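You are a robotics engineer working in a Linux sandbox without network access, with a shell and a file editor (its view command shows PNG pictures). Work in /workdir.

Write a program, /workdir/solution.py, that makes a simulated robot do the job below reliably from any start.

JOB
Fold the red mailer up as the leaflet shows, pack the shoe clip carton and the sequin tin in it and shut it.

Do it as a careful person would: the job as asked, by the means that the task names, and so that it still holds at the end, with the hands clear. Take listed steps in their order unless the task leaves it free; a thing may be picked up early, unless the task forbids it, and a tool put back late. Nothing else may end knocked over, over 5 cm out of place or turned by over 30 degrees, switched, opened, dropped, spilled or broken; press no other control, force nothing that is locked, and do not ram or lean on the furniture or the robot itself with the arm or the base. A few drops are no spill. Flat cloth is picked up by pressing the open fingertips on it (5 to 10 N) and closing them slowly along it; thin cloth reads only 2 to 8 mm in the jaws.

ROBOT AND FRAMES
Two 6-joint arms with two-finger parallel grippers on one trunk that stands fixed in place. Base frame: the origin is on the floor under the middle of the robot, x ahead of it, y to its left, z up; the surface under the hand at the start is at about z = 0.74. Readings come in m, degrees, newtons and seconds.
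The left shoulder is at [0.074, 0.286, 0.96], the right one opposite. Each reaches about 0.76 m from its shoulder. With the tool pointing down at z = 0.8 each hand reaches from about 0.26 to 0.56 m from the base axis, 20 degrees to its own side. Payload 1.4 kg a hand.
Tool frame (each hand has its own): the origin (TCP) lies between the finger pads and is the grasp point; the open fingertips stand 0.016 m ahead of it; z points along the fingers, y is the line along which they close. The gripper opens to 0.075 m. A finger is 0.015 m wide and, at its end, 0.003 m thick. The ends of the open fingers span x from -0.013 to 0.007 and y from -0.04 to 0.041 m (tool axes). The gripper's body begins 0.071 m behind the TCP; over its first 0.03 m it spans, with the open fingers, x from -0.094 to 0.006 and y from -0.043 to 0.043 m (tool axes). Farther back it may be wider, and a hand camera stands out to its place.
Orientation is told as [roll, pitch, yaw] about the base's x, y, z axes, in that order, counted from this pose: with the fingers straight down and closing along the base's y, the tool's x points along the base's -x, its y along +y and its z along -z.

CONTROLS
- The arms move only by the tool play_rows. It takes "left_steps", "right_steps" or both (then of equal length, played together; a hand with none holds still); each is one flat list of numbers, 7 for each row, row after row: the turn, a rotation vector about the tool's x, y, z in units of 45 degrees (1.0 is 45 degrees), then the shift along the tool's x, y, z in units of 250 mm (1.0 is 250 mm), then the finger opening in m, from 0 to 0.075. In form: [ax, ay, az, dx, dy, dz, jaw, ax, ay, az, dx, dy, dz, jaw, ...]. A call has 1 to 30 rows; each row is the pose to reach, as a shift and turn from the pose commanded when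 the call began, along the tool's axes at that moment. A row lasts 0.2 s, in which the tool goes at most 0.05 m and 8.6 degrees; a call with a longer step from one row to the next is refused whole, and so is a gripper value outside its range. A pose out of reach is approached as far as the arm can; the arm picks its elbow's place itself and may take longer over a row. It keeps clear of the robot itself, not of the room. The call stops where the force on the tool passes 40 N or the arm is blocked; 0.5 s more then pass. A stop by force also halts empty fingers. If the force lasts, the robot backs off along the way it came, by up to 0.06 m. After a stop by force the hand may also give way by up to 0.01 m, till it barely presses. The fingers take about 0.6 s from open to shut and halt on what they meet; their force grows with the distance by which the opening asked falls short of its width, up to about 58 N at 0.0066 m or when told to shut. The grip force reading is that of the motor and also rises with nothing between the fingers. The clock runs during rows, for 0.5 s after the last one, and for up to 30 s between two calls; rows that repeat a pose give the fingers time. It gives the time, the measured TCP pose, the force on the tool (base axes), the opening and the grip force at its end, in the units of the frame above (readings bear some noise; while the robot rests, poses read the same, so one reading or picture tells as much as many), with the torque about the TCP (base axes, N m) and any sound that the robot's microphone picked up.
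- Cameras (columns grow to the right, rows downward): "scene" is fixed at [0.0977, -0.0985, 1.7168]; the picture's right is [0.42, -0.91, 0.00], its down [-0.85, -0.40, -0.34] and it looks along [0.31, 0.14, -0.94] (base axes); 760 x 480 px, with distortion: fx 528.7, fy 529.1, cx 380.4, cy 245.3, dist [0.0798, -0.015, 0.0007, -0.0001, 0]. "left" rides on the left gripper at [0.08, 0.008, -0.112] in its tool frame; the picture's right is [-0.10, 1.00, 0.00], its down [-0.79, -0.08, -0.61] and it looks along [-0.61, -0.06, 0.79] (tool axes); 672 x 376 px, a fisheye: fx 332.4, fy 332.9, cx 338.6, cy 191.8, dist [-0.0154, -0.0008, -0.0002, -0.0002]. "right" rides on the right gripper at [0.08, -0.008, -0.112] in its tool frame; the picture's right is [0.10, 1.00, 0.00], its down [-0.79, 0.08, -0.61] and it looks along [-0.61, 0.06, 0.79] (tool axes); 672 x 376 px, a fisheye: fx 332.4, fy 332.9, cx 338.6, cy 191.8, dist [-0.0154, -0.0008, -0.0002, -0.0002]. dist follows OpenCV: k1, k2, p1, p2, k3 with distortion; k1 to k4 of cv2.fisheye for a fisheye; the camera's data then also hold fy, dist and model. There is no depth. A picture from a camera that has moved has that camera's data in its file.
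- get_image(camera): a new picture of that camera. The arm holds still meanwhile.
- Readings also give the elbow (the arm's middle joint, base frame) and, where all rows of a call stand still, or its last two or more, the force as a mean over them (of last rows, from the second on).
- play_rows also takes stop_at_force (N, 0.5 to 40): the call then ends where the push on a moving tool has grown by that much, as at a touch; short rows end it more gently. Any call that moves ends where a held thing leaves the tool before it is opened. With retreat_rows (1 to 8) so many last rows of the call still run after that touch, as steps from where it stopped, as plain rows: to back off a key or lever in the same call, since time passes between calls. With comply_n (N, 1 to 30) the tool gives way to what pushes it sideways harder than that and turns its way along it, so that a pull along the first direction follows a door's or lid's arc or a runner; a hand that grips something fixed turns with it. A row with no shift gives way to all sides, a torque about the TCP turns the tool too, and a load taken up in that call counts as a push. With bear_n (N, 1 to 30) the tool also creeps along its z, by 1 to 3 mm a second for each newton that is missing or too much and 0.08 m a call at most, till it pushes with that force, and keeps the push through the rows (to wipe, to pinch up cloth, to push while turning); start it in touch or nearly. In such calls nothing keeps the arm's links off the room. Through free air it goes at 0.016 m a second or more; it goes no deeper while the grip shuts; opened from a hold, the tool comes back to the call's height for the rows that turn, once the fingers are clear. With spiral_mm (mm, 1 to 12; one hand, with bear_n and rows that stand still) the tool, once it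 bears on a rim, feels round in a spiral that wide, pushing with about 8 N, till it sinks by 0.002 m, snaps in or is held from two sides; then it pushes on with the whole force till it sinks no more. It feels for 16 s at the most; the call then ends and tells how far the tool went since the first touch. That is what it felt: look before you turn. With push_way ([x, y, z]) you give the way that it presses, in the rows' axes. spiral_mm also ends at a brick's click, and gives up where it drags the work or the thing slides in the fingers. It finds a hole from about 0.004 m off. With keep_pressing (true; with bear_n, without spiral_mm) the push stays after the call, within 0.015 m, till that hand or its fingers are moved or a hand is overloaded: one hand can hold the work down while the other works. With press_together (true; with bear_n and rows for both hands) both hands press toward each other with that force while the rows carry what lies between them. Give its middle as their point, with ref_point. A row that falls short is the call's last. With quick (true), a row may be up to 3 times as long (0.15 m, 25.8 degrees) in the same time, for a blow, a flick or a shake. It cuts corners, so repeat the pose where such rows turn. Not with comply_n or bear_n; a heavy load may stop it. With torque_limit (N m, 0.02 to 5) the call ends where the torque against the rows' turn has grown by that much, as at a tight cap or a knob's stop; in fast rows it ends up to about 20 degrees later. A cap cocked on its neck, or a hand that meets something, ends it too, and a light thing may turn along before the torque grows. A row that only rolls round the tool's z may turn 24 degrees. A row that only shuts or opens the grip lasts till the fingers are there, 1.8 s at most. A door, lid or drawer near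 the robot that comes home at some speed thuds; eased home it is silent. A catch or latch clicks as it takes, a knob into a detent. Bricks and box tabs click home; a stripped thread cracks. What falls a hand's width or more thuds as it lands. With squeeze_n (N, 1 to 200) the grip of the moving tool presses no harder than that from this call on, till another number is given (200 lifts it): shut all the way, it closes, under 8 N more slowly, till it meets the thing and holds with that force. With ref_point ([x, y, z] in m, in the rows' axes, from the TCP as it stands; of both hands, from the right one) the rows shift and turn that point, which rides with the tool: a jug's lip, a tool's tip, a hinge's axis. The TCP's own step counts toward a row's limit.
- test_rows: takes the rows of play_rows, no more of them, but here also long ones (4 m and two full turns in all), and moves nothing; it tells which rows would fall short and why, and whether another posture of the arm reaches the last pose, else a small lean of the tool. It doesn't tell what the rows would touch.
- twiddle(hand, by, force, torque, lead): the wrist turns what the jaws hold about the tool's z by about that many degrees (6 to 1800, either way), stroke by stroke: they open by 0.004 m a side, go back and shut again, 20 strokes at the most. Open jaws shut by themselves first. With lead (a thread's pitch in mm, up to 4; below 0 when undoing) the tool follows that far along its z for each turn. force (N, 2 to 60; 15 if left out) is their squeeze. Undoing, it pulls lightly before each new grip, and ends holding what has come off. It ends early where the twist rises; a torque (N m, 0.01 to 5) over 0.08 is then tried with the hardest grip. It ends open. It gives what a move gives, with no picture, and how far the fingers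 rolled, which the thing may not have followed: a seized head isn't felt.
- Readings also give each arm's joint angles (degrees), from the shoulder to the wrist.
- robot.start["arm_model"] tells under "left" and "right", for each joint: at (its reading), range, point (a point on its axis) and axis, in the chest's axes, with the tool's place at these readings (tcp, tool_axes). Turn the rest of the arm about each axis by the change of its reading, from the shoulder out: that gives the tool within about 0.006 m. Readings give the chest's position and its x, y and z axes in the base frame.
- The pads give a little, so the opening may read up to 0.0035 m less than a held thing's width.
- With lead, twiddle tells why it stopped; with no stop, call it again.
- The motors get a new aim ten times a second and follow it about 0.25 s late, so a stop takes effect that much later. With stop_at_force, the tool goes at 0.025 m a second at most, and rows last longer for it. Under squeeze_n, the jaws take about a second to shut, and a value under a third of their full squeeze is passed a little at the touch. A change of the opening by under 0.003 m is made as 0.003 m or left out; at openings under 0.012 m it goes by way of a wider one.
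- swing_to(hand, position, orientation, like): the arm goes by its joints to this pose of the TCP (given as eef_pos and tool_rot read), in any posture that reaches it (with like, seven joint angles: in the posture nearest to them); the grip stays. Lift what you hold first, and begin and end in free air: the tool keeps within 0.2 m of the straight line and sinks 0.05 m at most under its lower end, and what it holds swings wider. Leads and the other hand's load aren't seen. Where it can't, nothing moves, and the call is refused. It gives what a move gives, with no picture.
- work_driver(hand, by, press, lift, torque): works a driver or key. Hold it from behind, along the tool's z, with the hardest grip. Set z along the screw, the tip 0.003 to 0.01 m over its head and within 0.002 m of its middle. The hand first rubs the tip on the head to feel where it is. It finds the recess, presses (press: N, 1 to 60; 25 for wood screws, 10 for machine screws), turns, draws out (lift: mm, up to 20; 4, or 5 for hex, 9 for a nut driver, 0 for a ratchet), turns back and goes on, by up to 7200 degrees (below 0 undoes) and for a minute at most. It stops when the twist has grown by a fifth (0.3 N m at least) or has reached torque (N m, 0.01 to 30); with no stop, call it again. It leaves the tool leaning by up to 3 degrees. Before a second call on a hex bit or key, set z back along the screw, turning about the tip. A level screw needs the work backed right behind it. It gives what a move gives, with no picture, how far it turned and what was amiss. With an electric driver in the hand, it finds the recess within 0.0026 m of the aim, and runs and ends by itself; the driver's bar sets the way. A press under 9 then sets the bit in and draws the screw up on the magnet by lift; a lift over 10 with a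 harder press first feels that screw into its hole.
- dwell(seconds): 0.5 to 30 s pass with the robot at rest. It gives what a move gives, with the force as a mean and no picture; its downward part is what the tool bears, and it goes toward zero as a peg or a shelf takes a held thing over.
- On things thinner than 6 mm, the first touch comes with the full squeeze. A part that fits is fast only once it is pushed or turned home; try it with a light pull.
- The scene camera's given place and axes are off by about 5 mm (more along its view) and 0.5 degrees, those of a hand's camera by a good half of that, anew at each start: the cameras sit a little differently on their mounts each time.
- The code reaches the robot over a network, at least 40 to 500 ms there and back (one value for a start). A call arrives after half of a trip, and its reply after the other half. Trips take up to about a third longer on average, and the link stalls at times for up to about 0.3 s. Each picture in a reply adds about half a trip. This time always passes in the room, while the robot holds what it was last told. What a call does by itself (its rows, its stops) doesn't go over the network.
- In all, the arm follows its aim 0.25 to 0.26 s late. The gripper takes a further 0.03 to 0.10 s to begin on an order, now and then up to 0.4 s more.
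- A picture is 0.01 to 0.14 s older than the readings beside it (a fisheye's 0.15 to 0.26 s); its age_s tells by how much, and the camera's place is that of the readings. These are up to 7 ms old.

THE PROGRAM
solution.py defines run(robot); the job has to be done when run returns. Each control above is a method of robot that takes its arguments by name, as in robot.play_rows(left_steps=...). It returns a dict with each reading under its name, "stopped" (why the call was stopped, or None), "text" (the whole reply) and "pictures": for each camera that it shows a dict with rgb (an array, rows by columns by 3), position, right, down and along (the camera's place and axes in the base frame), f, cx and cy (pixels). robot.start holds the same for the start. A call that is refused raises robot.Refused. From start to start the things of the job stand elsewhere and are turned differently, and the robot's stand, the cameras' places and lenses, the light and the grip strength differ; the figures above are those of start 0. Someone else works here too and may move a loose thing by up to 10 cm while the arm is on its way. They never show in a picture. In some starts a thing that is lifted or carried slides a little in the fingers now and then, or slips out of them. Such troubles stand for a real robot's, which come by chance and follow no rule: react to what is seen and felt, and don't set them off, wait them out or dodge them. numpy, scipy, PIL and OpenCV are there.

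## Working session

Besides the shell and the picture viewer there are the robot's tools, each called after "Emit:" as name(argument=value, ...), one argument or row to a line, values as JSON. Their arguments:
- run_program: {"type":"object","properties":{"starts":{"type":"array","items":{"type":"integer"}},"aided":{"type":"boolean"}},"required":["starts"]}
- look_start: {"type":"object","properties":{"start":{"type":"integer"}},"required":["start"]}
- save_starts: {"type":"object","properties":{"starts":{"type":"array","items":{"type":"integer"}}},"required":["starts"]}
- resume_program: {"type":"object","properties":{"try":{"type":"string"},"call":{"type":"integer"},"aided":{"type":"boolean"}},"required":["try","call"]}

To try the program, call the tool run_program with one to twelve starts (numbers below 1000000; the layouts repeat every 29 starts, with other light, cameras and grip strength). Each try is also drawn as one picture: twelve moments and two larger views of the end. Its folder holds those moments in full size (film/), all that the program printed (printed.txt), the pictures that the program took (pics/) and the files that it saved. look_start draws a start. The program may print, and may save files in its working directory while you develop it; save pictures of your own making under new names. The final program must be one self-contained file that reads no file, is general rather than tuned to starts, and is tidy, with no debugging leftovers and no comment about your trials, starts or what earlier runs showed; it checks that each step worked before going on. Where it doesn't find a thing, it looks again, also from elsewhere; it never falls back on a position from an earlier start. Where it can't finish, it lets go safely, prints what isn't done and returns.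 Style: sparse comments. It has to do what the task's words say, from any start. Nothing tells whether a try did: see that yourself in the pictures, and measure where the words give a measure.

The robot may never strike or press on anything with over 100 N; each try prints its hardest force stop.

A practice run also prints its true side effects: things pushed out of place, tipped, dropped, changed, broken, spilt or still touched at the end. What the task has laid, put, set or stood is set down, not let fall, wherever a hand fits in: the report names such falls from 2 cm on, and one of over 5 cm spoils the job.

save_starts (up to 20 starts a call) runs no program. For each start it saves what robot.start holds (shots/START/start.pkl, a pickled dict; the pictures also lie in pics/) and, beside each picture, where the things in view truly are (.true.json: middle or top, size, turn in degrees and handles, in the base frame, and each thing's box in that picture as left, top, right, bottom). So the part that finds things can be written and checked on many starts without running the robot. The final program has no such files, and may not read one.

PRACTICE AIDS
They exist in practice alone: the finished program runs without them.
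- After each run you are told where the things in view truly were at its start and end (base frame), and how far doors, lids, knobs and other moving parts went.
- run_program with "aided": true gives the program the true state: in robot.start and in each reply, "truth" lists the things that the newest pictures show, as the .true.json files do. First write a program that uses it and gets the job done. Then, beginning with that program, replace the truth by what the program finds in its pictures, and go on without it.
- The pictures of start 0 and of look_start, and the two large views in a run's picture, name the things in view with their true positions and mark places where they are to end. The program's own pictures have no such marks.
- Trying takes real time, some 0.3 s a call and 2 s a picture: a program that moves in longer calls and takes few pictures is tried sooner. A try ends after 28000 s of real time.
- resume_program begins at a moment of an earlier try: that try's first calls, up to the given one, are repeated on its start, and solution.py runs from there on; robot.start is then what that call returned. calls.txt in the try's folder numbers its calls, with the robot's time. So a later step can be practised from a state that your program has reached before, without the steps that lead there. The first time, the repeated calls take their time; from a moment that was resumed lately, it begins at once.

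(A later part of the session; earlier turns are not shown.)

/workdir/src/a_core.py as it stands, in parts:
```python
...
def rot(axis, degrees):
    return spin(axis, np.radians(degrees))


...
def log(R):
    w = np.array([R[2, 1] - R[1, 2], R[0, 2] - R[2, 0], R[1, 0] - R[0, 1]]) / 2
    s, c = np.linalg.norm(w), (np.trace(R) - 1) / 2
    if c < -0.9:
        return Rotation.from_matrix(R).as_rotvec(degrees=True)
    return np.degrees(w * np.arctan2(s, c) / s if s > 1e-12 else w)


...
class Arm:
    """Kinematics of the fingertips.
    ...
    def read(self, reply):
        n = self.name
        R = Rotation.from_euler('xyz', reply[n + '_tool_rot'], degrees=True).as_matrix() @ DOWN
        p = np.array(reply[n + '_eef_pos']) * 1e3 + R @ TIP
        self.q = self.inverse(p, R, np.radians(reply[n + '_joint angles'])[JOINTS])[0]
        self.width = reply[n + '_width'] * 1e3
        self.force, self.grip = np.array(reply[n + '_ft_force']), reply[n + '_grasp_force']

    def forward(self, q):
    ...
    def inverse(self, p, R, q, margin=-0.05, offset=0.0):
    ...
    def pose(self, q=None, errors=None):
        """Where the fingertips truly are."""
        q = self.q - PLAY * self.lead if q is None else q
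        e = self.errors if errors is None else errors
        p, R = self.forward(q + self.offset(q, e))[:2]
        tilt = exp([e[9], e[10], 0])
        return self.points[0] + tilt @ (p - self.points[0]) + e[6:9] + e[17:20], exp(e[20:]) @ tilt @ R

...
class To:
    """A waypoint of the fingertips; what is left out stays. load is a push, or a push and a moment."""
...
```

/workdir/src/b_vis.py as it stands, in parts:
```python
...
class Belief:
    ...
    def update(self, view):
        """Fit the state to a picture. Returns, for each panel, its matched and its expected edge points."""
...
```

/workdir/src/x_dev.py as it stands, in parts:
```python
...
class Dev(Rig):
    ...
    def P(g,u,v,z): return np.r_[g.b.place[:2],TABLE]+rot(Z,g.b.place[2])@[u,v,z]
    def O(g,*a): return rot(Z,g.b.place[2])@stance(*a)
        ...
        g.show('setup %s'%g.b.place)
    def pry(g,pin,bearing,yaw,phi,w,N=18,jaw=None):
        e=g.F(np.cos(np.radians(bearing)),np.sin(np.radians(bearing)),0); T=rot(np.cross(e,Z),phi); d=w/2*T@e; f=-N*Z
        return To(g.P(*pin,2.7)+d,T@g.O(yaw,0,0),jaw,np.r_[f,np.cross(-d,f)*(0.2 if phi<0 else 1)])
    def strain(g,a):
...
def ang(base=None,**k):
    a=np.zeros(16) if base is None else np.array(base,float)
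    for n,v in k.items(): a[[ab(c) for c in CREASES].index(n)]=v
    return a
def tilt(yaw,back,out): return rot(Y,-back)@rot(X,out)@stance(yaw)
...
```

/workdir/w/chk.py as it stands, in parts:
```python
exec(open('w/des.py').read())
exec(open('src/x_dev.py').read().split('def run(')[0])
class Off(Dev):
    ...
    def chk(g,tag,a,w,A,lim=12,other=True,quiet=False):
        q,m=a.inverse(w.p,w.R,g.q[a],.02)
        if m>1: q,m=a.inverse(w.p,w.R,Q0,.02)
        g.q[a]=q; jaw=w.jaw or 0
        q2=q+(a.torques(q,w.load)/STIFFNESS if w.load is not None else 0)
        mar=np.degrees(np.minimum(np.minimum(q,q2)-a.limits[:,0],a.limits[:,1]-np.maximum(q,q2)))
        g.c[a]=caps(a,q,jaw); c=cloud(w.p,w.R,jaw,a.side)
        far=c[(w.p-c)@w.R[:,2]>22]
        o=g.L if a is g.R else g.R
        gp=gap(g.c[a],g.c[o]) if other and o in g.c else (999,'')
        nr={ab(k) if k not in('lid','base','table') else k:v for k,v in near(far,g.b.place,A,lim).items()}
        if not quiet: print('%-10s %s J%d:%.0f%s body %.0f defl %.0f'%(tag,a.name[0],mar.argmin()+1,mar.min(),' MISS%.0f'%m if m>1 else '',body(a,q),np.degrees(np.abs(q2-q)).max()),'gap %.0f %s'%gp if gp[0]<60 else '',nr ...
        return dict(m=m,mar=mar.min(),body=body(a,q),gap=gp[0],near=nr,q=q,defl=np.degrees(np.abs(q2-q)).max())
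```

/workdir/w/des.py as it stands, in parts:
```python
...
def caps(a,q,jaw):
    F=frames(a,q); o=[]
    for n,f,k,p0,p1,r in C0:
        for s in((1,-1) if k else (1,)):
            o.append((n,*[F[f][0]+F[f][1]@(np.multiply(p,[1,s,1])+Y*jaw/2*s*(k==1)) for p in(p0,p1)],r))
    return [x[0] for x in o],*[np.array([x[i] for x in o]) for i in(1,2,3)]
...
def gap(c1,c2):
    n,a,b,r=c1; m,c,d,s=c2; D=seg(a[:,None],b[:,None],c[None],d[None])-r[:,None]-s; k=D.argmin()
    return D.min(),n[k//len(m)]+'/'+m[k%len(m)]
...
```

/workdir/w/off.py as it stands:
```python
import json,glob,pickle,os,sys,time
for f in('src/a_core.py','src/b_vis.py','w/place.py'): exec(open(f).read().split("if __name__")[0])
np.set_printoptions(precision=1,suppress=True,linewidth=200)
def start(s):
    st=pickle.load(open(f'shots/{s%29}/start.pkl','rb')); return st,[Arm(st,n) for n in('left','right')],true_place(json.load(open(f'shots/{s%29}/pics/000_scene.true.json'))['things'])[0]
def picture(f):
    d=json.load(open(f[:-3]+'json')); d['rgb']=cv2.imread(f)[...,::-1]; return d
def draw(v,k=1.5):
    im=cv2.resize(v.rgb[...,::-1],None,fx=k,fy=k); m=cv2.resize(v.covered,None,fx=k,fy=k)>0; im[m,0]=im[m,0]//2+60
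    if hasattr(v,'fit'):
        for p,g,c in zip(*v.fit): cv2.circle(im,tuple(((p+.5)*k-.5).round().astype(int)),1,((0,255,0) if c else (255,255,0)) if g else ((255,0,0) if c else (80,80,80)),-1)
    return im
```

```bash
cd /workdir; cat > w/d8.py <<'EOF'
exec(open('w/des.py').read())
for n in(50,51,54,57):
    s=pickle.load(open(f'runs/034_start9/state_{n}.pkl','rb')); A=[Arm.__new__(Arm) for _ in 'lr']
    for a,d in zip(A,s['arms']): a.__dict__.update(d)
    print(n,gap(*[caps(a,a.q,a.width) for a in A]),gap(*[caps(a,a.q,75) for a in A]),[(a.forward(a.q)[0]-a.pose()[0]) for a in A],[log(a.forward(a.q)[1]@a.pose()[1].T) for a in A])
print(A[0].errors,A[1].errors)
d=pickle.load(open('w/coll.pkl','rb')); print(type(d),len(d), type(d[0]) if isinstance(d,list) else list(d)[:5])
EOF
python w/d8.py; grep -l coll.pkl w/*.py
```

```text
50 (np.float64(10.025582206198145), 'l4/l4') (np.float64(10.025582206198145), 'l4/l4') [array([-8. , -8.4,  0.3]), array([  5.2,  -1.4, -10. ])] [array([-3.6, -3.3,  1.1]), array([-3.3,  2.9,  1.1])]
51 (np.float64(5.461640427977748), 'l4/rackA') (np.float64(5.461640427977748), 'l4/rackA') [array([-8. , -8.5,  0.4]), array([  5.3,  -1.4, -10.2])] [array([-3.6, -3.3,  1.1]), array([-3.3,  2.9,  1. ])]
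54 (np.float64(5.008987357054146), 'l4/rackA') (np.float64(5.008987357054146), 'l4/rackA') [array([-8. , -8.5,  0.5]), array([ 6.1, -1.7, -9.5])] [array([-3.6, -3.3,  1.1]), array([-3.1,  2.8,  1. ])]
57 (np.float64(4.350031832925296), 'l4/rackA') (np.float64(4.350031832925296), 'l4/rackA') [array([-8.4, -9.5,  1.1]), array([ 6.2, -1.6, -9.5])] [array([-3.8, -3.3,  0.9]), array([-3.1,  2.8,  1. ])]
[-0.1  0.4 -0.   4.9 -0.1 -1.1 22.1 -7.9 -2.  -0.4 -0.5  1.3 -0.7 -0.7  0.  -0.  -0.  -0.3 -0.2 -0.2  0.   0.  -0.1] [ -0.2   0.5  -0.2  -4.9  -1.    1.8 -19.9 -10.9   1.6  -0.8  -1.    2.4   2.8  -4.8  -0.1  -0.   -0.2   0.4   0.1   0.7   0.2  -0.1   0. ]
<class 'tuple'> 2 [[('right', array([ 0.9,  0.4,  2.3, -0. ,  2. ,  1.4]), np.int64(75), 'left', array([0.8, 0.3, 2.1, 0.5, 1.9, 1. ]), np.int64(75), np.float64(121.07654750328193), 168.0), ('left', array([0.5, 0.8, 1.7, 0.6, 1.2, 1.6]), np.int64(75), 'right', array([0.5, 1.2, 0.9, 1.2, 1.4, 1.3]), np.int64(75), np.float64(50.35091548937365), 35.0), ('left', array([0.5, 0.6, 1.9, 0.6, 1.2, 1.7]), np.int64(75), 'right', array([ 0.7,  0.7,  1.5,  0.8,  1.5, -0.3]), np.int64(0), np.float64(71.14497999346794), 120.0), ('left', array([ 0.8,  1.4,  0.6,  1.1,  2.2, -0.2]), np.int64(75), 'right', array([ 0.3,  0.9,  1.2,  0.4,  1.3, -0.1]), np.int64(0), np.float64(152.3703406546536), 154.0), ('right', array([0.7, 0.5, 2.1, 0.3, 1.5, 1.9]), np.int64(0), 'left', array([ 0.5,  0.7,  1.5,  0.6,  0.9, -0.6]), np.int64(75), np.float64(96.11340166342184), 57.0), ('left', array([0.6, 1.2, 0.9, 1. , 1.8, 0.4]), np.int64(75), 'right', array([ 0.5,  0.7,  1.8, -0.1,  1.4, -1.5]), np.int64(75), np.float64(131.20982795039308), 168.0), ('right', array([0.6, 0.7, 1.7, 0.8, 1.6, 1.3]), np.int64(75), 'left', array([0.7, 0.7, 1.8, 0.7, 1.4, 1.8]), np.int64(0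), np.float64(74.16735053794196), 108.0), ('right', array([ 0.8,  1.2,  0.8,  1.2,  1.6, -0.3]), np.int64(75), 'left', array([0.4, 0.4, 2.2, 0.5, 1.6, 0.9]), np.int64(0), np.float64(168.78210879636308), 199.0), ('left', array([0.7, 1.3, 0.5, 1.3, 1.6, 0.2]), np.int64(0), 'right', array([ 0.4,  0.5,  1.9,  0.4,  1.8, -0.2]), np.int64(75), np.float64(193.94894729600384), 250.0), ('right', array([0.7, 0.8, 1.5, 0.8, 1.8, 1.4]), np.int64(0), 'left', array([ 0.6,  0.6,  2. ,  0.6,  1.6, -0.4]), np.int64(0), np.float64(180.6776371902188), 226.0), ('left', array([ 0.6,  0.9,  1.2,  0.9,  1.6, -0.1]), np.int64(0), 'right', array([ 0.7,  0.4,  1.9,  0.5,  1.3, -1.1]), np.int64(0), np.float64(127.52069069450084), 146.0), ('right', array([0.7, 0.6, 2. , 0. , 1.6, 0.3]), np.int64(75), 'left', array([0.6, 1.1, 1.1, 1. , 1.6, 1.8]), np.int64(0), np.float64(51.449206036100094), 66.0), ('left', array([0.8, 0.9, 1.1, 1.1, 1.6, 0.4]), np.int64(0), 'right', array([ 0.4,  0.5,  1.7,  0.9,  1.6, -0.1]), np.int64(75), np.float64(169.42163194784686), 227.0), ('right', array([ 0.8,  0.9,  1.5,  0.6,  1.9, -1.5]), np.int64(75), 'left', array([ 0.6,  0.3,  2.4, -0.3,  1.4, -0.6]), np.int64(0), np.float64(131.00825039146483), 153.0), ('left', array([ 1.2,  1.1,  1.3,  0.7,  2.2, -0.9]), np.int64(0), 'right', array([0.5, 0.7, 2. , 0.3, 1.8, 0.5]), np.int64(75), np.float64(133.7856818776656), 187.0), ('right', array([0.8, 0.7, 1.8, 0.2, 1.6, 0.5]), np.int64(75), 'left', array([0.5, 0.8, 1.8, 0.3, 1.4, 0.1]), np.int64(0), np.float64(82.18197319859806), 122.0), ('left', array([ 0.8,  0.6,  1.7,  0.8,  1.6, -1.3]), np.int64(75), 'right', array([ 0.7,  0.3,  2.3,  0.6,  1.6, -1.4]), np.int64(75), np.float64(213.39890100421678), 266.0), ('right', array([ 0.8,  0.5,  2.3, -0.4,  1.3, -1.1]), np.int64(0),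 'left', array([0.6, 0.7, 1.9, 0.6, 1.6, 1.9]), np.int64(75), np.float64(42.576082479853326), 80.0), ('right', array([ 0.9,  0.9,  1.2,  1. ,  1.6, -1. ]), np.int64(0), 'left', array([ 0.2,  0.1,  2.5,  0.1,  1.2, -0.7]), np.int64(75), np.float64(154.15860916843994), 212.0), ('left', array([ 0.9,  0.7,  2. , -0.1,  1.9,  0.9]), np.int64(75), 'right', array([0.5, 0.8, 1.8, 0.6, 1.4, 1.1]), np.int64(0), np.float64(38.04261118273821), 83.0), ('right', array([0.4, 1.1, 1.1, 1. , 1.3, 1.2]), np.int64(75), 'left', array([0.7, 0.9, 1.3, 0.9, 1.4, 1.5]), np.int64(0), np.float64(75.25285621429764), 55.0), ('left', array([ 0.8,  0.7,  1.6,  0.7,  1.5, -0. ]), np.int64(75), 'right', array([0.4, 0.6, 1.8, 0.7, 1.6, 0.4]), np.int64(75), np.float64(128.6778021249164), 185.0), ('right', array([0.9, 1.1, 0.8, 1.2, 2.2, 0.1]), np.int64(75), 'left', array([0.1, 0.2, 2. , 0.5, 1.4, 0.8]), np.int64(75), np.float64(238.49195543702754), 287.0), ('left', array([ 0.7,  0.8,  1.7, -0.2,  1.6, -0.6]), np.int64(75), 'right', array([0.4, 0.9, 1.4, 0.1, 1.9, 1.4]), np.int64(75), np.float64(106.39464786662397), 90.0), ('right', array([0.5, 1.4, 0.9, 1.3, 0.7, 0.1]), np.int64(0), 'left', array([ 1. ,  0.5,  1.9,  0.6,  1.7, -0.2]), np.int64(75), np.float64(88.74722585922082), 82.0), ('left', array([ 1. ,  1.1,  1.2,  1.2,  2.4, -0.8]), np.int64(75), 'right', array([0. , 0.4, 2.1, 0.6, 1.2, 1.1]), np.int64(0), np.float64(222.8558035163207), 281.0), ('right', array([ 0.9,  1. ,  1.5,  0.4,  2.4, -0.7]), np.int64(0), 'left', array([ 0.2,  0.2,  2.2,  0.4,  1.1, -1.5]), np.int64(0), np.float64(239.31488138275017), 282.0), ('left', array([ 0.7,  0.7,  1.5,  0.7,  1.3, -0.6]), np.int64(0), 'right', array([0.7, 0.3, 1.9, 0.9, 1.6, 1.1]), np.int64(75), np.float64(145.1996524861504), 138.0), ('right', array([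 0.7,  0.7,  1.5,  0.8,  1.4, -0. ]), np.int64(75), 'left', array([0.7, 0.3, 2.2, 0.2, 1.5, 1.5]), np.int64(0), np.float64(35.769337775747424), 67.0), ('left', array([0.5, 0.7, 1.5, 0.6, 1.5, 1.3]), np.int64(75), 'right', array([0.8, 0.5, 2. , 0. , 2.4, 0.8]), np.int64(0), np.float64(98.93398486558816), 156.0), ('left', array([ 0.6,  1.2,  0.8,  1. ,  1.6, -0.9]), np.int64(75), 'right', array([ 0.4,  0.7,  1.6,  0.8,  1.2, -1. ]), np.int64(0), np.float64(168.11065545329964), 193.0), ('right', array([ 0.9,  0.6,  2.2, -0.3,  1.7, -0.3]), np.int64(75), 'left', array([ 0.6,  0.4,  2.5, -0.4,  1.2,  0.7]), np.int64(0), np.float64(78.49482252996475), 52.0), ('left', array([0.4, 0.9, 1.2, 0.8, 1.4, 0.4]), np.int64(75), 'right', array([ 0.7,  0.7,  1.5,  0.4,  1.3, -1.1]), np.int64(75), np.float64(20.39739945893643), 74.0), ('right', array([ 0.7,  1.3,  0.6,  1.3,  1.5, -1.1]), np.int64(75), 'left', array([0.5, 0.6, 1.9, 0.6, 1.6, 1. ]), np.int64(0), np.float64(151.94487094317137), 177.0), ('left', array([ 0.7,  1. ,  1. ,  1.1,  1.5, -1.4]), np.int64(0), 'right', array([ 0.5,  0.7,  2.1, -0.5,  1.2, -1.1]), np.int64(0), np.float64(91.00863368064378), 129.0), ('right', array([ 0.9,  1.1,  0.7,  1.3,  1.6, -1. ]), np.int64(75), 'left', array([0.2, 0.5, 2.1, 0.6, 1.6, 1.4]), np.int64(75), np.float64(143.28374090604294), 192.0), ('left', array([0.6, 0.6, 1.9, 0.2, 1.2, 0.7]), np.int64(0), 'right', array([ 0.6,  0.8,  1.3,  1. ,  1.6, -0.2]), np.int64(0), np.float64(83.44944670466893), 113.0), ('right', array([0.7, 0.6, 2. , 0.3, 1.5, 1.8]), np.int64(0), 'left', array([0.5, 0.8, 1.6, 0.7, 1. , 1.4]), np.int64(0), np.float64(54.09074674287899), 30.0), ('left', array([ 0.8,  1.1,  1.1,  0.9,  1.9, -0.2]), np.int64(0), 'right', array([ 0.5,  0.6,  2.2,  0.4,  1.7, -0.9]), np.int64(75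), np.float64(247.090982036281), 286.0), ('right', array([0.2, 0.8, 1.8, 0.6, 0.6, 0.9]), np.int64(75), 'left', array([0.8, 1. , 0.9, 0.9, 2. , 0.9]), np.int64(75), np.float64(107.13868065083147), 34.0), ('left', array([ 0.6,  0.7,  2. , -0.2,  1.3,  0.5]), np.int64(75), 'right', array([ 0.5,  0.9,  1.8,  0.1,  1.9, -1.4]), np.int64(0), np.float64(172.4384134935315), 194.0), ('right', array([ 0.5,  0.7,  1.8, -0.1,  1.1, -0.8]), np.int64(75), 'left', array([0.6, 0.7, 1.8, 0.3, 2. , 1.2]), np.int64(75), np.float64(52.941314151342304), 99.0), ('left', array([ 0.9,  1. ,  1. ,  1.1,  1.6, -0.3]), np.int64(75), 'right', array([ 0.4,  0.5,  2.5, -0. ,  1.2,  1.1]), np.int64(0), np.float64(106.2840299499576), 118.0), ('right', array([ 1. ,  0.7,  1.9,  0.3,  1.9, -1.2]), np.int64(0), 'left', array([ 0.6,  0.5,  2.5, -0.6,  1.2,  0.2]), np.int64(0), np.float64(97.62414526503049), 135.0), ('left', array([0.6, 1.2, 0.8, 1.1, 1.3, 1. ]), np.int64(0), 'right', array([ 0.6,  0.8,  2.1, -0.4,  2.3, -0.5]), np.int64(0), np.float64(146.12589026023994), 198.0), ('right', array([0.8, 0.4, 2.1, 0.2, 1.8, 0.9]), np.int64(75), 'left', array([0.6, 0.6, 1.9, 0.5, 0.8, 0.6]), np.int64(0), np.float64(68.12958614653105), 36.0), ('left', array([ 0.7,  1.3,  0.4,  1.5,  1.2, -0.4]), np.int64(0), 'right', array([0.4, 0.4, 2. , 0.4, 1.7, 1. ]), np.int64(75), np.float64(107.52148028433376), 155.0), ('right', array([ 1. ,  0.8,  1.7,  0.6,  1.7, -1.2]), np.int64(0), 'left', array([ 0.3,  0.4,  2.3, -0. ,  1.3,  1.2]), np.int64(75), np.float64(108.21005551593169), 149.0), ('left', array([ 0.7,  0.8,  1.6,  0.3,  1.3, -1.6]), np.int64(0), 'right', array([0.4, 0.6, 1.5, 0.7, 1.4, 0.5]), np.int64(75), np.float64(68.39850165219599), 83.0), ('right', array([ 0.8,  0.7,  1.7,  0.4,  1.6, -0.5]), np.int64(75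), 'left', array([ 0.7,  0.4,  2.3,  0.4,  1.7, -0.6]), np.int64(0), np.float64(204.59038491176875), 242.0), ('left', array([0.6, 0.8, 1.4, 0.7, 1.4, 1.7]), np.int64(0), 'right', array([ 0.8,  0.5,  2. ,  0.4,  2.2, -0. ]), np.int64(0), np.float64(80.1046196784155), 128.0), ('right', array([0.7, 0.9, 1.3, 0.8, 1.6, 1.6]), np.int64(0), 'left', array([ 0.3,  0.9,  1.1,  1.2,  1.1, -0.5]), np.int64(75), np.float64(104.28506026221893), 148.0), ('left', array([ 0.4,  0.7,  2.1, -0.5,  1. ,  1.3]), np.int64(75), 'right', array([ 1. ,  0.7,  1.9, -0.1,  2.2,  0.3]), np.int64(0), np.float64(42.75731772914909), 21.0), ('right', array([1. , 1.2, 0.8, 1.3, 1.8, 0. ]), np.int64(0), 'left', array([ 0.1,  0.2,  2.8, -0.8,  1.2, -0.7]), np.int64(0), np.float64(183.0255586152393), 231.0), ('left', array([0.6, 0.9, 1.3, 0.9, 1.6, 0.5]), np.int64(75), 'right', array([ 1. ,  0.6,  2.1, -0.1,  2.4, -0.2]), np.int64(0), np.float64(91.54415964359849), 144.0), ('left', array([ 0.9,  0.9,  1.2,  1. ,  1.6, -0.8]), np.int64(0), 'right', array([ 0.4,  0.6,  1.7,  0.8,  1.5, -0.9]), np.int64(75), np.float64(179.63829367905166), 226.0), ('right', array([0.6, 0.8, 1.6, 0.2, 1.9, 1.3]), np.int64(0), 'left', array([ 0.5,  0.7,  1.6,  0.8,  1.6, -1.4]), np.int64(0), np.float64(151.52792311504962), 196.0), ('left', array([ 0.9,  1. ,  1.1,  1. ,  1.6, -1.3]), np.int64(0), 'right', array([ 0.3,  0.3,  2.4,  0.2,  2.1, -0.1]), np.int64(0), np.float64(280.31526837427646), 337.0), ('right', array([ 1.1,  0.7,  2. ,  0.2,  2.2, -0.4]), np.int64(0), 'left', array([ 0.6,  0.6,  2.5, -0.5,  1.4,  0.2]), np.int64(75), np.float64(125.58948894216593), 176.0), ('left', array([ 0.7,  0.7,  1.4,  0.9,  1.6, -1.3]), np.int64(0), 'right', array([ 0.8,  0.3,  2.1,  0.6,  1.8, -0.9]), np.int64(75), np.float64(190.19247176765097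), 229.0), ('right', array([0.6, 0.7, 1.7, 0.7, 1.7, 1.7]), np.int64(0), 'left', array([0.6, 0.7, 1.7, 0.3, 1.5, 1.5]), np.int64(75), np.float64(44.443604718296555), 68.0), ('left', array([ 0.8,  0.9,  1.2,  1. ,  1.6, -1. ]), np.int64(75), 'right', array([ 0.4,  0.6,  2.2, -0. ,  1.9, -1.5]), np.int64(0), np.float64(251.97647825548407), 299.0), ('right', array([0.7, 1. , 1. , 1.2, 1.6, 0.4]), np.int64(75), 'left', array([0.7, 0.3, 2.2, 0. , 1.1, 1.5]), np.int64(75), np.float64(97.97068691797487), 7.0), ('left', array([0.7, 0.7, 1.5, 0.9, 1.6, 0.8]), np.int64(75), 'right', array([0.5, 0.7, 1.5, 1. , 1.6, 0.5]), np.int64(0), np.float64(106.0560545266982), 161.0), ('left', array([0.5, 0.6, 1.9, 0.1, 1.8, 1.5]), np.int64(0), 'right', array([0.6, 1.1, 1.1, 0.7, 1.2, 0.4]), np.int64(0), np.float64(53.643677689480235), 42.0), ('right', array([ 0.8,  1. ,  1.1,  1.1,  1.9, -1.7]), np.int64(75), 'left', array([0.2, 0.6, 1.7, 0.7, 1. , 1.5]), np.int64(0), np.float64(148.540188993322), 191.0), ('left', array([ 1. ,  1. ,  1.2,  1. ,  2. , -0. ]), np.int64(75), 'right', array([ 0.3,  0.7,  1.8,  0.8,  1.4, -1.1]), np.int64(75), np.float64(208.49661191672297), 266.0), ('right', array([ 0.7,  0.8,  1.8,  0.1,  1.3, -0.1]), np.int64(75), 'left', array([0.5, 0.9, 1.6, 0.3, 1.8, 0.6]), np.int64(0), np.float64(119.12351704736186), 110.0), ('left', array([ 0.9,  0.9,  1.4,  0.9,  1.6, -0.7]), np.int64(75), 'right', array([0.4, 0.6, 1.9, 0.4, 1.6, 0.7]), np.int64(75), np.float64(153.13932840765514), 204.0), ('left', array([0.7, 0.9, 1.5, 0.9, 1.5, 0.7]), np.int64(75), 'right', array([0.6, 0.6, 2. , 0.6, 1.5, 1.2]), np.int64(75), np.float64(95.1205567240931), 144.0), ('right', array([0.6, 0.9, 1.5, 0.9, 1.2, 1.9]), np.int64(75), 'left', array([ 0.6,  0.7,  1.6,  0.8,  1.6, -0.9]), np.int64(75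), np.float64(114.24879294482564), 137.0), ('left', array([0.8, 0.6, 1.7, 0.6, 1.7, 0.5]), np.int64(75), 'right', array([0.3, 0.6, 1.7, 0.8, 1.6, 1.6]), np.int64(0), np.float64(175.73210095786456), 209.0), ('right', array([ 0.5,  0.8,  1.4,  0.7,  1.1, -0.3]), np.int64(75), 'left', array([ 0.7,  0.6,  1.5,  1. ,  1.5, -0.8]), np.int64(75), np.float64(97.26574075277162), 124.0), ('left', array([ 0.6,  0.6,  1.9, -0.1,  1.1,  0.1]), np.int64(75), 'right', array([ 0.6,  0.5,  2.1, -0.4,  1.6,  0.8]), np.int64(0), np.float64(80.05181819709011), 38.0), ('right', array([ 0.8,  0.6,  2.3, -0.5,  1.9,  0.4]), np.int64(0), 'left', array([ 0.6,  0.7,  1.9,  0.3,  1.9, -0.3]), np.int64(0), np.float64(147.89904201844328), 201.0), ('left', array([0.4, 1.1, 1.2, 1.2, 1. , 1.1]), np.int64(0), 'right', array([ 0.7,  0.8,  1.9, -0.1,  1.1,  0.6]), np.int64(75), np.float64(61.70450973646934), 17.0), ('right', array([0.7, 0.7, 1.6, 0.7, 1.2, 0. ]), np.int64(0), 'left', array([0.7, 0.3, 2. , 0.6, 1.7, 1.8]), np.int64(75), np.float64(57.7231735866534), 95.0), ('left', array([0.6, 0.9, 1.4, 0.8, 1.6, 1.5]), np.int64(75), 'right', array([0.5, 0.7, 1.5, 0.9, 1.6, 1.3]), np.int64(75), np.float64(87.3767470031027), 127.0), ('right', array([0.5, 1. , 1.2, 1. , 1.4, 1.6]), np.int64(0), 'left', array([ 0.6,  0.5,  2.2, -0. ,  2. ,  1.2]), np.int64(75), np.float64(126.45670119908331), 182.0), ('left', array([0.8, 0.7, 1.8, 0.4, 1.9, 2. ]), np.int64(0), 'right', array([0.5, 0.4, 2.2, 0.4, 1.7, 1.2]), np.int64(0), np.float64(127.23868852647695), 164.0), ('right', array([0.9, 0.6, 2.1, 0. , 1.8, 0.3]), np.int64(0), 'left', array([ 0.9,  0.5,  2.6, -0.6,  1.8,  0. ]), np.int64(75), np.float64(74.0827296630375), 110.0), ('left', array([ 0.6,  0.6,  2.4, -0.4,  1.3,  1.8]), np.int64(0), 'right', array([0.8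, 0.7, 1.4, 1. , 1.5, 1. ]), np.int64(0), np.float64(80.34803076806254), 39.0), ('right', array([0.4, 0.8, 1.9, 0.2, 0.8, 1.5]), np.int64(75), 'left', array([0.9, 0.6, 1.9, 0...
< truncated lines 5-402 >
...'left', array([ 0.5, -0.2,  2.7,  0.5,  1.7,  0.6]), array([187. , 231.8, 789.6]), array([[-1. , -0.1,  0.1],
       [-0.1,  1. ,  0. ],
       [-0.1,  0. , -1. ]])), ('right', array([ 0.5, -0.2,  2.8,  0.2,  1.6,  1.5]), array([ 242. , -157.1,  795.7]), array([[-0.5,  0.8,  0.3],
       [ 0.9,  0.5,  0.1],
       [-0. ,  0.3, -0.9]])), ('left', array([ 1.3,  1.1,  1.4,  1. ,  2.3, -0.7]), array([307.,   6., 765.]), array([[ 0.3,  0.8,  0.5],
       [ 0.7, -0.6,  0.4],
       [ 0.7,  0.2, -0.7]])), ('left', array([ 1.1,  0.4,  2.3,  0. ,  1.9, -1.4]), array([306. ,  10.9, 794.2]), array([[ 0.7,  0.5,  0.5],
       [ 0.7, -0.7, -0.2],
       [ 0.2,  0.5, -0.9]])), ('right', array([ 0.7, -0.1,  2.7, -0.1,  1.8, -0.1]), array([ 289. , -153.2,  799.5]), array([[-0.5, -0.7,  0.5],
       [-0.7,  0.7,  0.2],
       [-0.5, -0.2, -0.8]])), ('left', array([ 0.2, -0.1,  2.8,  0.2,  1.5,  0.6]), array([213. , 232.7, 770. ]), array([[-0.9, -0.4,  0.2],
       [-0.4,  0.9, -0.1],
       [-0.1, -0.2, -1. ]])), ('right', array([0.9, 0.4, 2.2, 0.9, 1.9, 1.7]), array([ 212. , -128.3,  790.4]), array([[-0.7,  0.7,  0. ],
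       [ 0.6,  0.7, -0.4],
       [-0.3, -0.3, -0.9]])), ('left', array([ 1. ,  0.5,  2.1,  0.5,  1.7, -1.2]), array([280. ,  94.7, 757.8]), array([[ 0.6,  0.8,  0.1],
       [ 0.8, -0.6,  0.1],
       [ 0.1,  0. , -1. ]])), ('right', array([ 0.4, -0.1,  2.6,  0.6,  1.5,  1.7]), array([ 220. , -177.8,  809.8]), array([[-0.2,  1. ,  0. ],
       [ 1. ,  0.2,  0. ],
       [ 0. ,  0. , -1. ]])), ('left', array([ 1.1,  0.4,  2. ,  0.5,  1.6, -0.5]), array([229. ,  -6.5, 806.3]), array([[ 0.1,  1. ,  0.1],
       [ 1. , -0.1, -0.2],
       [-0.2,  0.1, -1. ]])), ('right', array([ 1. ,  0.4,  2.7, -0.3,  2.2, -1.4]), array([ 312. , -139.8,  771.7]), array([[ 0.5, -0.6,  0.6],
       [-0.7, -0.7, -0. ],
       [ 0.5, -0.4, -0.8]])), ('left', array([ 0.6, -0. ,  2.9, -0.1,  1.4, -0.8]), array([244. , 163.7, 762.8]), array([[-0.1,  1. ,  0.2],
       [ 0.9,  0.1, -0.4],
       [-0.4,  0.2, -0.9]])), ('right', array([1. , 0.5, 2.1, 0.4, 1.6, 0.4]), array([211. , -17.7, 752.5]), array([[-0.8, -0.6,  0.1],
       [-0.6,  0.8,  0.1],
       [-0.1,  0. , -1. ]])), ('left', array([ 0.8,  0.2,  2.4,  0.6,  1.8, -0.5]), array([234. , 206.9, 798.1]), array([[-0.3,  1. ,  0.1],
       [ 1. ,  0.2,  0.2],
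       [ 0.2,  0.2, -1. ]])), ('right', array([ 1. ,  0.6,  2. ,  0.7,  1.7, -0.1]), array([229. , -81. , 765.6]), array([[-0.4, -0.9,  0.1],
       [-0.9,  0.4, -0.2],
       [ 0.1, -0.1, -1. ]])), ('left', array([ 0.8,  0.1,  2.6, -0.2,  1.6,  0. ]), array([286. ,  70.6, 798.6]), array([[-0.6,  0.7,  0.4],
       [ 0.6,  0.7, -0.4],
       [-0.6,  0. , -0.8]])), ('right', array([ 1.1,  0.4,  2.3, -0.3,  2.2,  0.3]), array([324. ,  15.3, 795. ]), array([[-0.5, -0.4,  0.8],
       [-0.4,  0.9,  0.2],
       [-0.8, -0.2, -0.6]])), ('left', array([ 1.1,  0.7,  1.8,  0.6,  1.8, -1.3]), array([291. ,  -1.3, 746.1]), array([[ 0.7,  0.7,  0.2],
       [ 0.7, -0.7,  0.1],
       [ 0.2,  0.1, -1. ]])), ('right', array([ 0.4,  0.2,  2.9, -0.7,  2.1,  0.5]), array([ 332. , -249.3,  763.3]), array([[-0.6,  0.3,  0.7],
       [ 0.2,  1. , -0.2],
       [-0.8,  0. , -0.7]])), ('right', array([ 0.4, -0.3,  2.8,  0.1,  1.2, -0.6]), array([ 237. , -167.3,  809.3]), array([[-0.3, -0.9,  0.2],
       [-0.7,  0.4,  0.5],
       [-0.6, -0. , -0.8]])), ('left', array([ 1.2,  0.6,  1.9,  0.9,  2. , -0.5]), array([253. ,  93.5, 806. ]), array([[ 0.1,  1. ,  0.3],
       [ 0.9, -0.2,  0.4],
       [ 0.4,  0.3, -0.9]])), ('right', array([ 0.8,  0.2,  2.6,  0. ,  1.8, -0.2]), array([ 268. , -138.1,  754.5]), array([[-0.5, -0.8,  0.4],
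       [-0.8,  0.6,  0.1],
       [-0.3, -0.2, -0.9]])), ('left', array([ 0.9, -0.1,  2.7,  0.1,  1.7,  1.4]), array([229. ,  68. , 817.6]), array([[-0.8, -0.4,  0.4],
       [-0.6,  0.8, -0.3],
       [-0.2, -0.5, -0.9]])), ('right', array([ 0.6,  0.2,  2.8, -0.6,  1.1, -0.1]), array([249. , -70.6, 778.6]), array([[-0.5, -0.8,  0.2],
       [-0.5,  0.5,  0.7],
       [-0.7,  0.3, -0.7]])), ('left', array([1.1, 0.5, 2.2, 0.4, 2.4, 1.9]), array([310. ,  77.7, 765. ]), array([[-0.4, -0.6,  0.7],
       [-0.6,  0.7,  0.4],
       [-0.7, -0.3, -0.6]])), ('right', array([ 1.1,  0.5,  2. ,  0.5,  1.7, -0.2]), array([235. , -39.6, 770.9]), array([[-0.3, -0.9,  0.1],
       [-1. ,  0.3,  0. ],
       [-0.1, -0.1, -1. ]])), ('left', array([ 0.5,  0.2,  2.8, -0.3,  0.9, -0.8]), array([231. , 111.8, 757.2]), array([[-0.1,  1. ,  0. ],
       [ 0.7,  0.1, -0.7],
       [-0.7, -0.1, -0.7]])), ('right', array([ 1. ,  0.3,  2.9, -1. ,  1.8, -0.7]), array([284. , -57.1, 790.4]), array([[ 0.2, -0.8,  0.6],
       [-0.8,  0.2,  0.6],
       [-0.5, -0.6, -0.6]])), ('left', array([-0.3, -0.1,  2.8,  0.3,  1.3,  0.8]), array([239. , 277.2, 786.7]), array([[-0.5, -0.9,  0.2],
       [-0.9,  0.4, -0.2],
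       [ 0.1, -0.3, -1. ]])), ('right', array([ 1.2,  0.8,  1.7,  0.9,  1.8, -0.6]), array([255. , -25.4, 772.4]), array([[ 0.2, -1. ,  0.1],
       [-0.9, -0.2, -0.3],
       [ 0.3, -0.1, -1. ]])), ('left', array([ 0.9,  0.2,  2.3,  0.6,  1.6, -0.8]), array([236. , 137.1, 794.7]), array([[ 0.1,  1. ,  0. ],
       [ 1. , -0.1,  0. ],
       [ 0. ,  0. , -1. ]])), ('right', array([ 0.8,  0.2,  2.7,  0.1,  1.9, -1.2]), array([ 278. , -239.8,  770.6]), array([[ 0.3, -0.9,  0.4],
       [-0.9, -0.4, -0.2],
       [ 0.3, -0.3, -0.9]])), ('left', array([0.8, 0.5, 2.5, 0.5, 2.3, 0.3]), array([227. , 298.5, 773.5]), array([[-0.8,  0.5,  0.3],
       [ 0.5,  0.5,  0.7],
       [ 0.2,  0.7, -0.7]])), ('right', array([-0.5,  0.2,  2.5,  0.7,  1. , -0.1]), array([ 218. , -291. ,  809.3]), array([[-0.9,  0.5,  0.1],
       [ 0.5,  0.7,  0.6],
       [ 0.2,  0.5, -0.8]])), ('left', array([ 0.4, -0.1,  2.8, -0.2,  1.9,  0.9]), array([324. , 212.2, 801.2]), array([[-0.6, -0.5,  0.7],
       [-0.6,  0.8,  0.1],
       [-0.6, -0.3, -0.8]])), ('right', array([ 0.4, -0.2,  3. , -0.3,  1.3, -1.7]), array([ 299. , -189.9,  803.8]), array([[ 0.6, -0.7,  0.4],
       [-0.8, -0.4,  0.5],
       [-0.2, -0.6, -0.8]])), ('left', array([0.9, 0.2, 2.3, 0.7, 1.6, 1.8]), array([210. ,  58.2, 809.4]), array([[-0.6, -0.8,  0. ],
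       [-0.8,  0.6, -0. ],
       [ 0. , -0. , -1. ]])), ('right', array([-0. ,  0. ,  2.7,  0.3,  1.3, -2. ]), array([ 259. , -295.5,  757.6]), array([[ 0.4, -0.9,  0. ],
       [-0.9, -0.4,  0.2],
       [-0.2, -0.1, -1. ]])), ('left', array([ 1.2,  0.4,  2.3,  0.1,  1.9, -0.4]), array([257. ,  33. , 767.5]), array([[-0. ,  0.9,  0.4],
       [ 1. ,  0.1, -0.1],
       [-0.2,  0.4, -0.9]])), ('right', array([1. , 0.4, 2.3, 0.3, 2.6, 0.7]), array([ 335. , -164.1,  817.5]), array([[-0.6,  0.1,  0.8],
       [-0.4,  0.8, -0.4],
       [-0.7, -0.6, -0.5]])), ('left', array([ 0.9,  0. ,  2.4,  0.7,  1.6, -0.9]), array([219. , 162.7, 817.7]), array([[ 0.2,  1. ,  0. ],
       [ 1. , -0.2,  0. ],
       [ 0. ,  0. , -1. ]])), ('right', array([-0.3,  0.1,  2.7, -0.2,  1.2,  0.3]), array([ 321. , -303.7,  777.5]), array([[-0.8,  0.3,  0.5],
       [ 0.5,  0.8,  0.2],
       [-0.4,  0.4, -0.8]])), ('left', array([-0.2,  0.1,  2.9, -0.7,  1.3,  0. ]), array([333. , 316.9, 766.7]), array([[-0.7, -0.1,  0.7],
       [-0.2,  1. , -0.1],
       [-0.7, -0.2, -0.7]])), ('right', array([-0.2, -0.1,  2.6,  0.5,  1.4, -0.1]), array([ 224. , -313.1,  797.3]), array([[-1. ,  0.1,  0.1],
       [ 0.1,  1. ,  0.1],
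       [-0.1,  0.1, -1. ]])), ('right', array([ 1. ,  0.5,  2.1,  0.8,  1.9, -0.3]), array([ 236. , -153.6,  787.7]), array([[-0.2, -1. ,  0.1],
       [-0.9,  0.2, -0.4],
       [ 0.3, -0.2, -0.9]])), ('left', array([-0.1,  0.4,  2.5,  0.2,  0.5, -0.3]), array([272. , 160.9, 804.5]), array([[-1. ,  0.3,  0.1],
       [ 0.1,  0.5, -0.9],
       [-0.3, -0.8, -0.5]])), ('right', array([1.1, 0.9, 1.9, 1.2, 2.5, 1.8]), array([ 270. , -164.5,  762.9]), array([[-0.7,  0.5,  0.4],
       [-0. ,  0.6, -0.8],
       [-0.7, -0.6, -0.4]])), ('left', array([1. , 0.5, 2.2, 0.2, 1.5, 0.1]), array([242. ,  15.3, 748.4]), array([[-0.6,  0.8,  0.1],
       [ 0.7,  0.6, -0.3],
       [-0.3, -0.1, -1. ]])), ('right', array([ 0.4,  0.2,  2.9, -0.6,  0.6, -1.3]), array([255. , -90.4, 794.6]), array([[ 0.5, -0.9,  0. ],
       [-0.4, -0.2,  0.9],
       [-0.8, -0.4, -0.5]])), ('left', array([1.2, 0.5, 1.9, 0.9, 2. , 1.5]), array([205. ,   5.5, 794.5]), array([[-0.9, -0.2,  0.4],
       [-0.2,  1. ,  0.3],
       [-0.4,  0.2, -0.9]])), ('right', array([1. , 0.4, 2.3, 0.4, 1.8, 0.5]), array([214. , -87.7, 759.3]), array([[-0.9, -0.5,  0.2],
       [-0.5,  0.9, -0.1],
       [-0.1, -0.2, -1. ]])), ('left', array([ 1. ,  0.2,  2.4,  0.5,  1.8, -0.5]), array([246. , 120.2, 796.6]), array([[-0. ,  1. ,  0.3],
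       [ 1. ,  0. ,  0. ],
       [ 0. ,  0.3, -1. ]])), ('right', array([0.9, 0.2, 2.5, 0.4, 1.5, 0.8]), array([184. , -91.4, 779.8]), array([[-1. , -0.1,  0.1],
       [-0.1,  1. ,  0.1],
       [-0.1,  0.1, -1. ]])), ('left', array([0.7, 0.1, 2.8, 0.1, 2.7, 1.4]), array([301. , 281. , 805.2]), array([[-0.3, -0.7,  0.6],
       [-0.3,  0.7,  0.6],
       [-0.9,  0. , -0.4]])), ('right', array([ 0.9,  0.2,  2.6,  0.3,  2.1, -1.2]), array([ 288. , -223.2,  790.5]), array([[ 0.4, -0.8,  0.4],
       [-0.8, -0.5, -0.3],
       [ 0.5, -0.2, -0.9]])), ('left', array([ 0.7,  0.2,  2.9, -0.8,  1.2, -1.4]), array([298. ,  65. , 806.8]), array([[ 0.7,  0.6,  0.3],
       [ 0.6, -0.3, -0.7],
       [-0.4,  0.7, -0.6]])), ('right', array([ 1. ,  0.1,  2.8, -0.2,  2. , -0.9]), array([ 281. , -172.9,  787.5]), array([[ 0.2, -0.8,  0.6],
       [-1. , -0.2,  0.1],
       [ 0.1, -0.6, -0.8]])), ('left', array([ 0.1, -0.3,  2.7,  0.7,  1.6,  0.8]), array([202. , 263.6, 815.7]), array([[-0.8, -0.7,  0.1],
       [-0.7,  0.8,  0. ],
       [-0. , -0. , -1. ]])), ('right', array([ 0.7,  0.2,  2.6, -0.1,  2.1,  0.7]), array([ 332. , -143.6,  790.6]), array([[-0.7,  0.1,  0.7],
       [ 0.1,  1. , -0.1],
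       [-0.7, -0. , -0.7]])), ('left', array([ 0.9,  0.1,  2.4,  0.6,  1.7, -1.4]), array([258. , 153.6, 805.6]), array([[ 0.7,  0.7,  0.1],
       [ 0.7, -0.7,  0.1],
       [ 0.1,  0. , -1. ]])), ('right', array([1.1, 0.8, 1.6, 0.7, 2.2, 0.7]), array([324. ,  16. , 773.7]), array([[-0.8, -0.3,  0.6],
       [-0.4,  0.9, -0.2],
       [-0.4, -0.4, -0.8]])), ('left', array([ 0.2,  0.1,  2.9, -0.5,  1.4,  0.9]), array([325. , 175.2, 782.8]), array([[-0.7, -0.4,  0.6],
       [-0.6,  0.7, -0.3],
       [-0.3, -0.6, -0.7]])), ('right', array([0.7, 0.6, 2.4, 0.7, 2.2, 0.1]), array([ 207. , -316.3,  767.2]), array([[-0.8, -0.7,  0. ],
       [-0.5,  0.5, -0.7],
       [ 0.5, -0.6, -0.7]])), ('left', array([ 0.5, -0.3,  2.9, -0.1,  1.1, -1.6]), array([278. , 135.9, 817.2]), array([[ 0.7,  0.7,  0.2],
       [ 0.6, -0.4, -0.6],
       [-0.3,  0.6, -0.8]])), ('right', array([-0. ,  0.2,  2.8,  0.1,  1. ,  0.7]), array([ 212. , -186.2,  768.9]), array([[-0.7,  0.7,  0. ],
       [ 0.6,  0.6,  0.5],
       [ 0.3,  0.4, -0.9]])), ('left', array([ 0.6, -0.3,  2.7,  0.5,  1.4, -0.3]), array([215. , 192.2, 815.6]), array([[-0.6,  0.8,  0.1],
       [ 0.8,  0.6, -0.2],
       [-0.3, -0. , -1. ]])), ('right', array([-0.3,  0.2,  2.9, -0.2,  1.1,  0.8]), array([ 247. , -245.3,  753.8]), array([[-0.5,  0.8,  0.3],
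       [ 0.8,  0.4,  0.4],
       [ 0.2,  0.5, -0.9]])), ('left', array([ 0.7, -0. ,  2.7,  0.1,  1.7,  0.6]), array([221. , 146.3, 777.3]), array([[-0.9,  0.2,  0.3],
       [ 0.1,  1. , -0.1],
       [-0.3, -0.1, -0.9]])), ('right', array([1. , 0.5, 2. , 0.9, 2. , 0.3]), array([ 223. , -137.5,  801.1]), array([[-0.7, -0.6,  0.2],
       [-0.6,  0.6, -0.5],
       [ 0.2, -0.5, -0.9]])), ('left', array([ 0.6,  0.2,  2.6,  0.3,  1.5, -0.6]), array([227. , 209.3, 754.4]), array([[-0.3,  1. ,  0. ],
       [ 1. ,  0.3, -0. ],
       [-0.1,  0. , -1. ]])), ('right', array([ 0.8,  0.3,  2.5,  0.2,  1.5, -1.1]), array([ 252. , -130.6,  744.9]), array([[ 0.3, -1. ,  0. ],
       [-0.9, -0.3,  0.2],
       [-0.2, -0.1, -1. ]])), ('left', array([-0.2,  0.5,  2.4,  0.3,  0.6, -0.3]), array([281. , 191.5, 795. ]), array([[-1. ,  0.1,  0.1],
       [-0. ,  0.5, -0.8],
       [-0.2, -0.8, -0.5]])), ('right', array([ 1.1,  0.5,  1.9,  0.8,  1.6, -0.9]), array([237. , -23.5, 802.5]), array([[ 0.4, -0.9,  0. ],
       [-0.9, -0.4,  0. ],
       [-0. , -0. , -1. ]])), ('left', array([ 1.1,  0.2,  2.4,  0.1,  1.7, -0.1]), array([248. ,  19.6, 809.8]), array([[-0.3,  0.9,  0.4],
       [ 0.8,  0.5, -0.3],
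       [-0.5,  0.2, -0.9]])), ('right', array([1. , 0.7, 1.7, 0.6, 1.7, 0.6]), array([259. ,  30. , 748.5]), array([[-0.9, -0.4,  0.1],
       [-0.4,  0.9,  0. ],
       [-0.1, -0. , -1. ]])), ('left', array([ 0.1, -0. ,  2.8,  0.3,  1.1,  0.1]), array([214. , 202. , 786.5]), array([[-1. ,  0. ,  0.1],
       [-0. ,  0.9, -0.4],
       [-0.1, -0.4, -0.9]])), ('right', array([ 0.2, -0.6,  3. ,  0.1,  1.4, -1.4]), array([ 267. , -274.9,  805.5]), array([[ 0.1, -0.9,  0.5],
       [-1. ,  0. ,  0.3],
       [-0.2, -0.5, -0.8]])), ('left', array([0.9, 0.5, 2.1, 0. , 1.7, 1.1]), array([310. , -29. , 751.5]), array([[-0.9, -0.1,  0.4],
       [-0.2,  0.9, -0.2],
       [-0.3, -0.3, -0.9]])), ('right', array([-0.2,  0.8,  2.8, -1.2,  0.7,  0.9]), array([ 318. , -190.3,  743.8]), array([[-0.7,  0.4,  0.5],
       [ 0.7,  0.3,  0.7],
       [ 0.1,  0.8, -0.5]])), ('left', array([-0.6,  0.5,  2.4,  0.4,  0.6, -0.7]), array([309., 303., 776.]), array([[-0.9,  0.3,  0.4],
       [-0.1,  0.7, -0.7],
       [-0.5, -0.7, -0.6]])), ('right', array([-0. , -0. ,  2.8,  0.3,  1.5,  1.1]), array([ 235. , -250.9,  767.2]), array([[-0.4,  0.9,  0.1],
       [ 0.9,  0.4,  0.1],
       [-0. ,  0.1, -1. ]])), ('left', array([1.1, 0.6, 1.8, 0.7, 1.7, 0.3]), array([219. ,  -4. , 791.7]), array([[-0.7,  0.7,  0.1],
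       [ 0.7,  0.7,  0. ],
       [-0.1,  0.1, -1. ]])), ('right', array([ 1.2,  0.6,  2.2, -0.3,  2.3, -0. ]), array([309. ,   9.8, 760.1]), array([[-0.3, -0.5,  0.8],
       [-0.8,  0.6,  0.1],
       [-0.5, -0.6, -0.6]])), ('left', array([0.9, 0.3, 2.3, 0.5, 1.6, 0.5]), array([197. ,  89.1, 786.6]), array([[-0.9,  0.4,  0. ],
       [ 0.4,  0.9, -0. ],
       [-0.1, -0. , -1. ]])), ('right', array([ 0.7,  0.1,  2.6, -0.1,  2.3,  0.8]), array([ 331. , -207. ,  799.3]), array([[-0.7,  0.3,  0.7],
       [ 0.1,  0.9, -0.3],
       [-0.7, -0.1, -0.7]])), ('left', array([ 1.2,  0.9,  1.8,  1. ,  2.3, -0.9]), array([302. , 124.1, 792. ]), array([[ 0.4,  0.8,  0.5],
       [ 0.4, -0.6,  0.6],
       [ 0.8, -0.1, -0.6]])), ('right', array([ 0.1, -0.3,  3. , -0.3,  1.4, -0.8]), array([ 294. , -293.9,  786.4]), array([[-0.4, -0.7,  0.6],
       [-0.8,  0.6,  0.2],
       [-0.5, -0.4, -0.8]])), ('left', array([1.2, 0.7, 1.8, 1. , 2. , 1. ]), array([204. ,  50.6, 770.6]), array([[-0.9,  0.2,  0.3],
       [ 0.3,  0.9,  0.4],
       [-0.2,  0.5, -0.9]])), ('right', array([ 1.1, -0.1,  2.6,  0.4,  2.1,  1.1]), array([ 204. , -109.9,  806.4]), array([[-0.9, -0. ,  0.5],
       [-0. ,  1. , -0. ],
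       [-0.5, -0. , -0.9]]))]]
w/an13.py
w/an14.py
w/d5.py
w/d8.py
```

```bash
cd /workdir; python - <<'EOF'
import re
s=open('src/x_dev.py').read()
s=s.replace("def pry(g,pin,bearing,yaw,phi,w,N=18,jaw=None):","def pry(g,pin,bearing,yaw,phi,w,N=18,jaw=None,out=0):")
s=s.replace("return To(g.P(*pin,2.7)+d,T@g.O(yaw,0,0),jaw,","return To(g.P(*pin,2.7+6*abs(np.sin(np.radians(out))))+d,T@rot(e,out)@g.O(yaw,0,0),jaw,")
open('src/x_dev.py','w').write(s)
s=open('w/chk.py').read()
s=s.replace("g.c[a]=caps(a,q,jaw);","""qs=[a.inverse(w.p-a.side*Y*10,rot(X,a.side*4.5)@w.R,q,-.05)[0]]; g.c[a]=caps(a,qs[0],jaw);""")
open('w/chk.py','w').write(s)
EOF
cat > w/d7.py <<'EOF'
exec(open('w/chk.py').read())
g=Off((390,0,0)); P,O=g.P,g.O
for lo in(0,15,25):
 for phi in(-2,18):
  w=g.pry((-36.5,76),180,-90,phi,73,N=20,jaw=73,out=lo); g.chk('pry',L,w,ang(ba=82,fr=22*(phi>0)),other=False)
  for yaw,back,out in((80,18,35),(75,18,42)):
    Rt=tilt(yaw,back,out); o=[]; jaw=50
    for t in(22,60,115)[:3 if phi>0 else 1]:
      e=P(-51.5,-65,1.35)+rot(Y,t)@[-58.5 if t<90 else -46,0,-1.35]
      r=g.chk('push%d'%t,R,To(e+13*(t<90)*Rt[:,2]-jaw/2*Rt[:,1],Rt,jaw,[6,0,2]),ang(ba=82,fr=t),quiet=True)
      o.append('b%.0f g%.0f m%.0f'%(r['body'],r['gap'],r['mar']))
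    print('  ',lo,phi,yaw,back,out,*o)
EOF
python w/d7.py
```

```text
pry        l J4:56 body 79 defl 5  {}
   0 -2 80 18 35 b12 g-7 m28
   0 -2 75 18 42 b11 g-0 m25
pry        l J4:30 body 115 defl 7  {}
   0 18 80 18 35 b12 g-4 m28 b34 g-4 m34 b75 g-17 m43
   0 18 75 18 42 b11 g7 m25 b33 g6 m31 b75 g-4 m40
pry        l J3:50 body 70 defl 5  {}
   15 -2 80 18 35 b12 g13 m28
   15 -2 75 18 42 b11 g18 m25
pry        l J4:43 body 114 defl 5  {}
   15 18 80 18 35 b12 g11 m28 b34 g23 m34 b75 g15 m43
   15 18 75 18 42 b11 g24 m25 b33 g27 m31 b75 g27 m40
pry        l J3:42 body 66 defl 6  {}
   25 -2 80 18 35 b12 g22 m28
   25 -2 75 18 42 b11 g36 m25
pry        l J4:51 body 113 defl 5  {}
   25 18 80 18 35 b12 g25 m28 b34 g31 m34 b75 g30 m43
   25 18 75 18 42 b11 g40 m25 b33 g43 m31 b75 g43 m40
```

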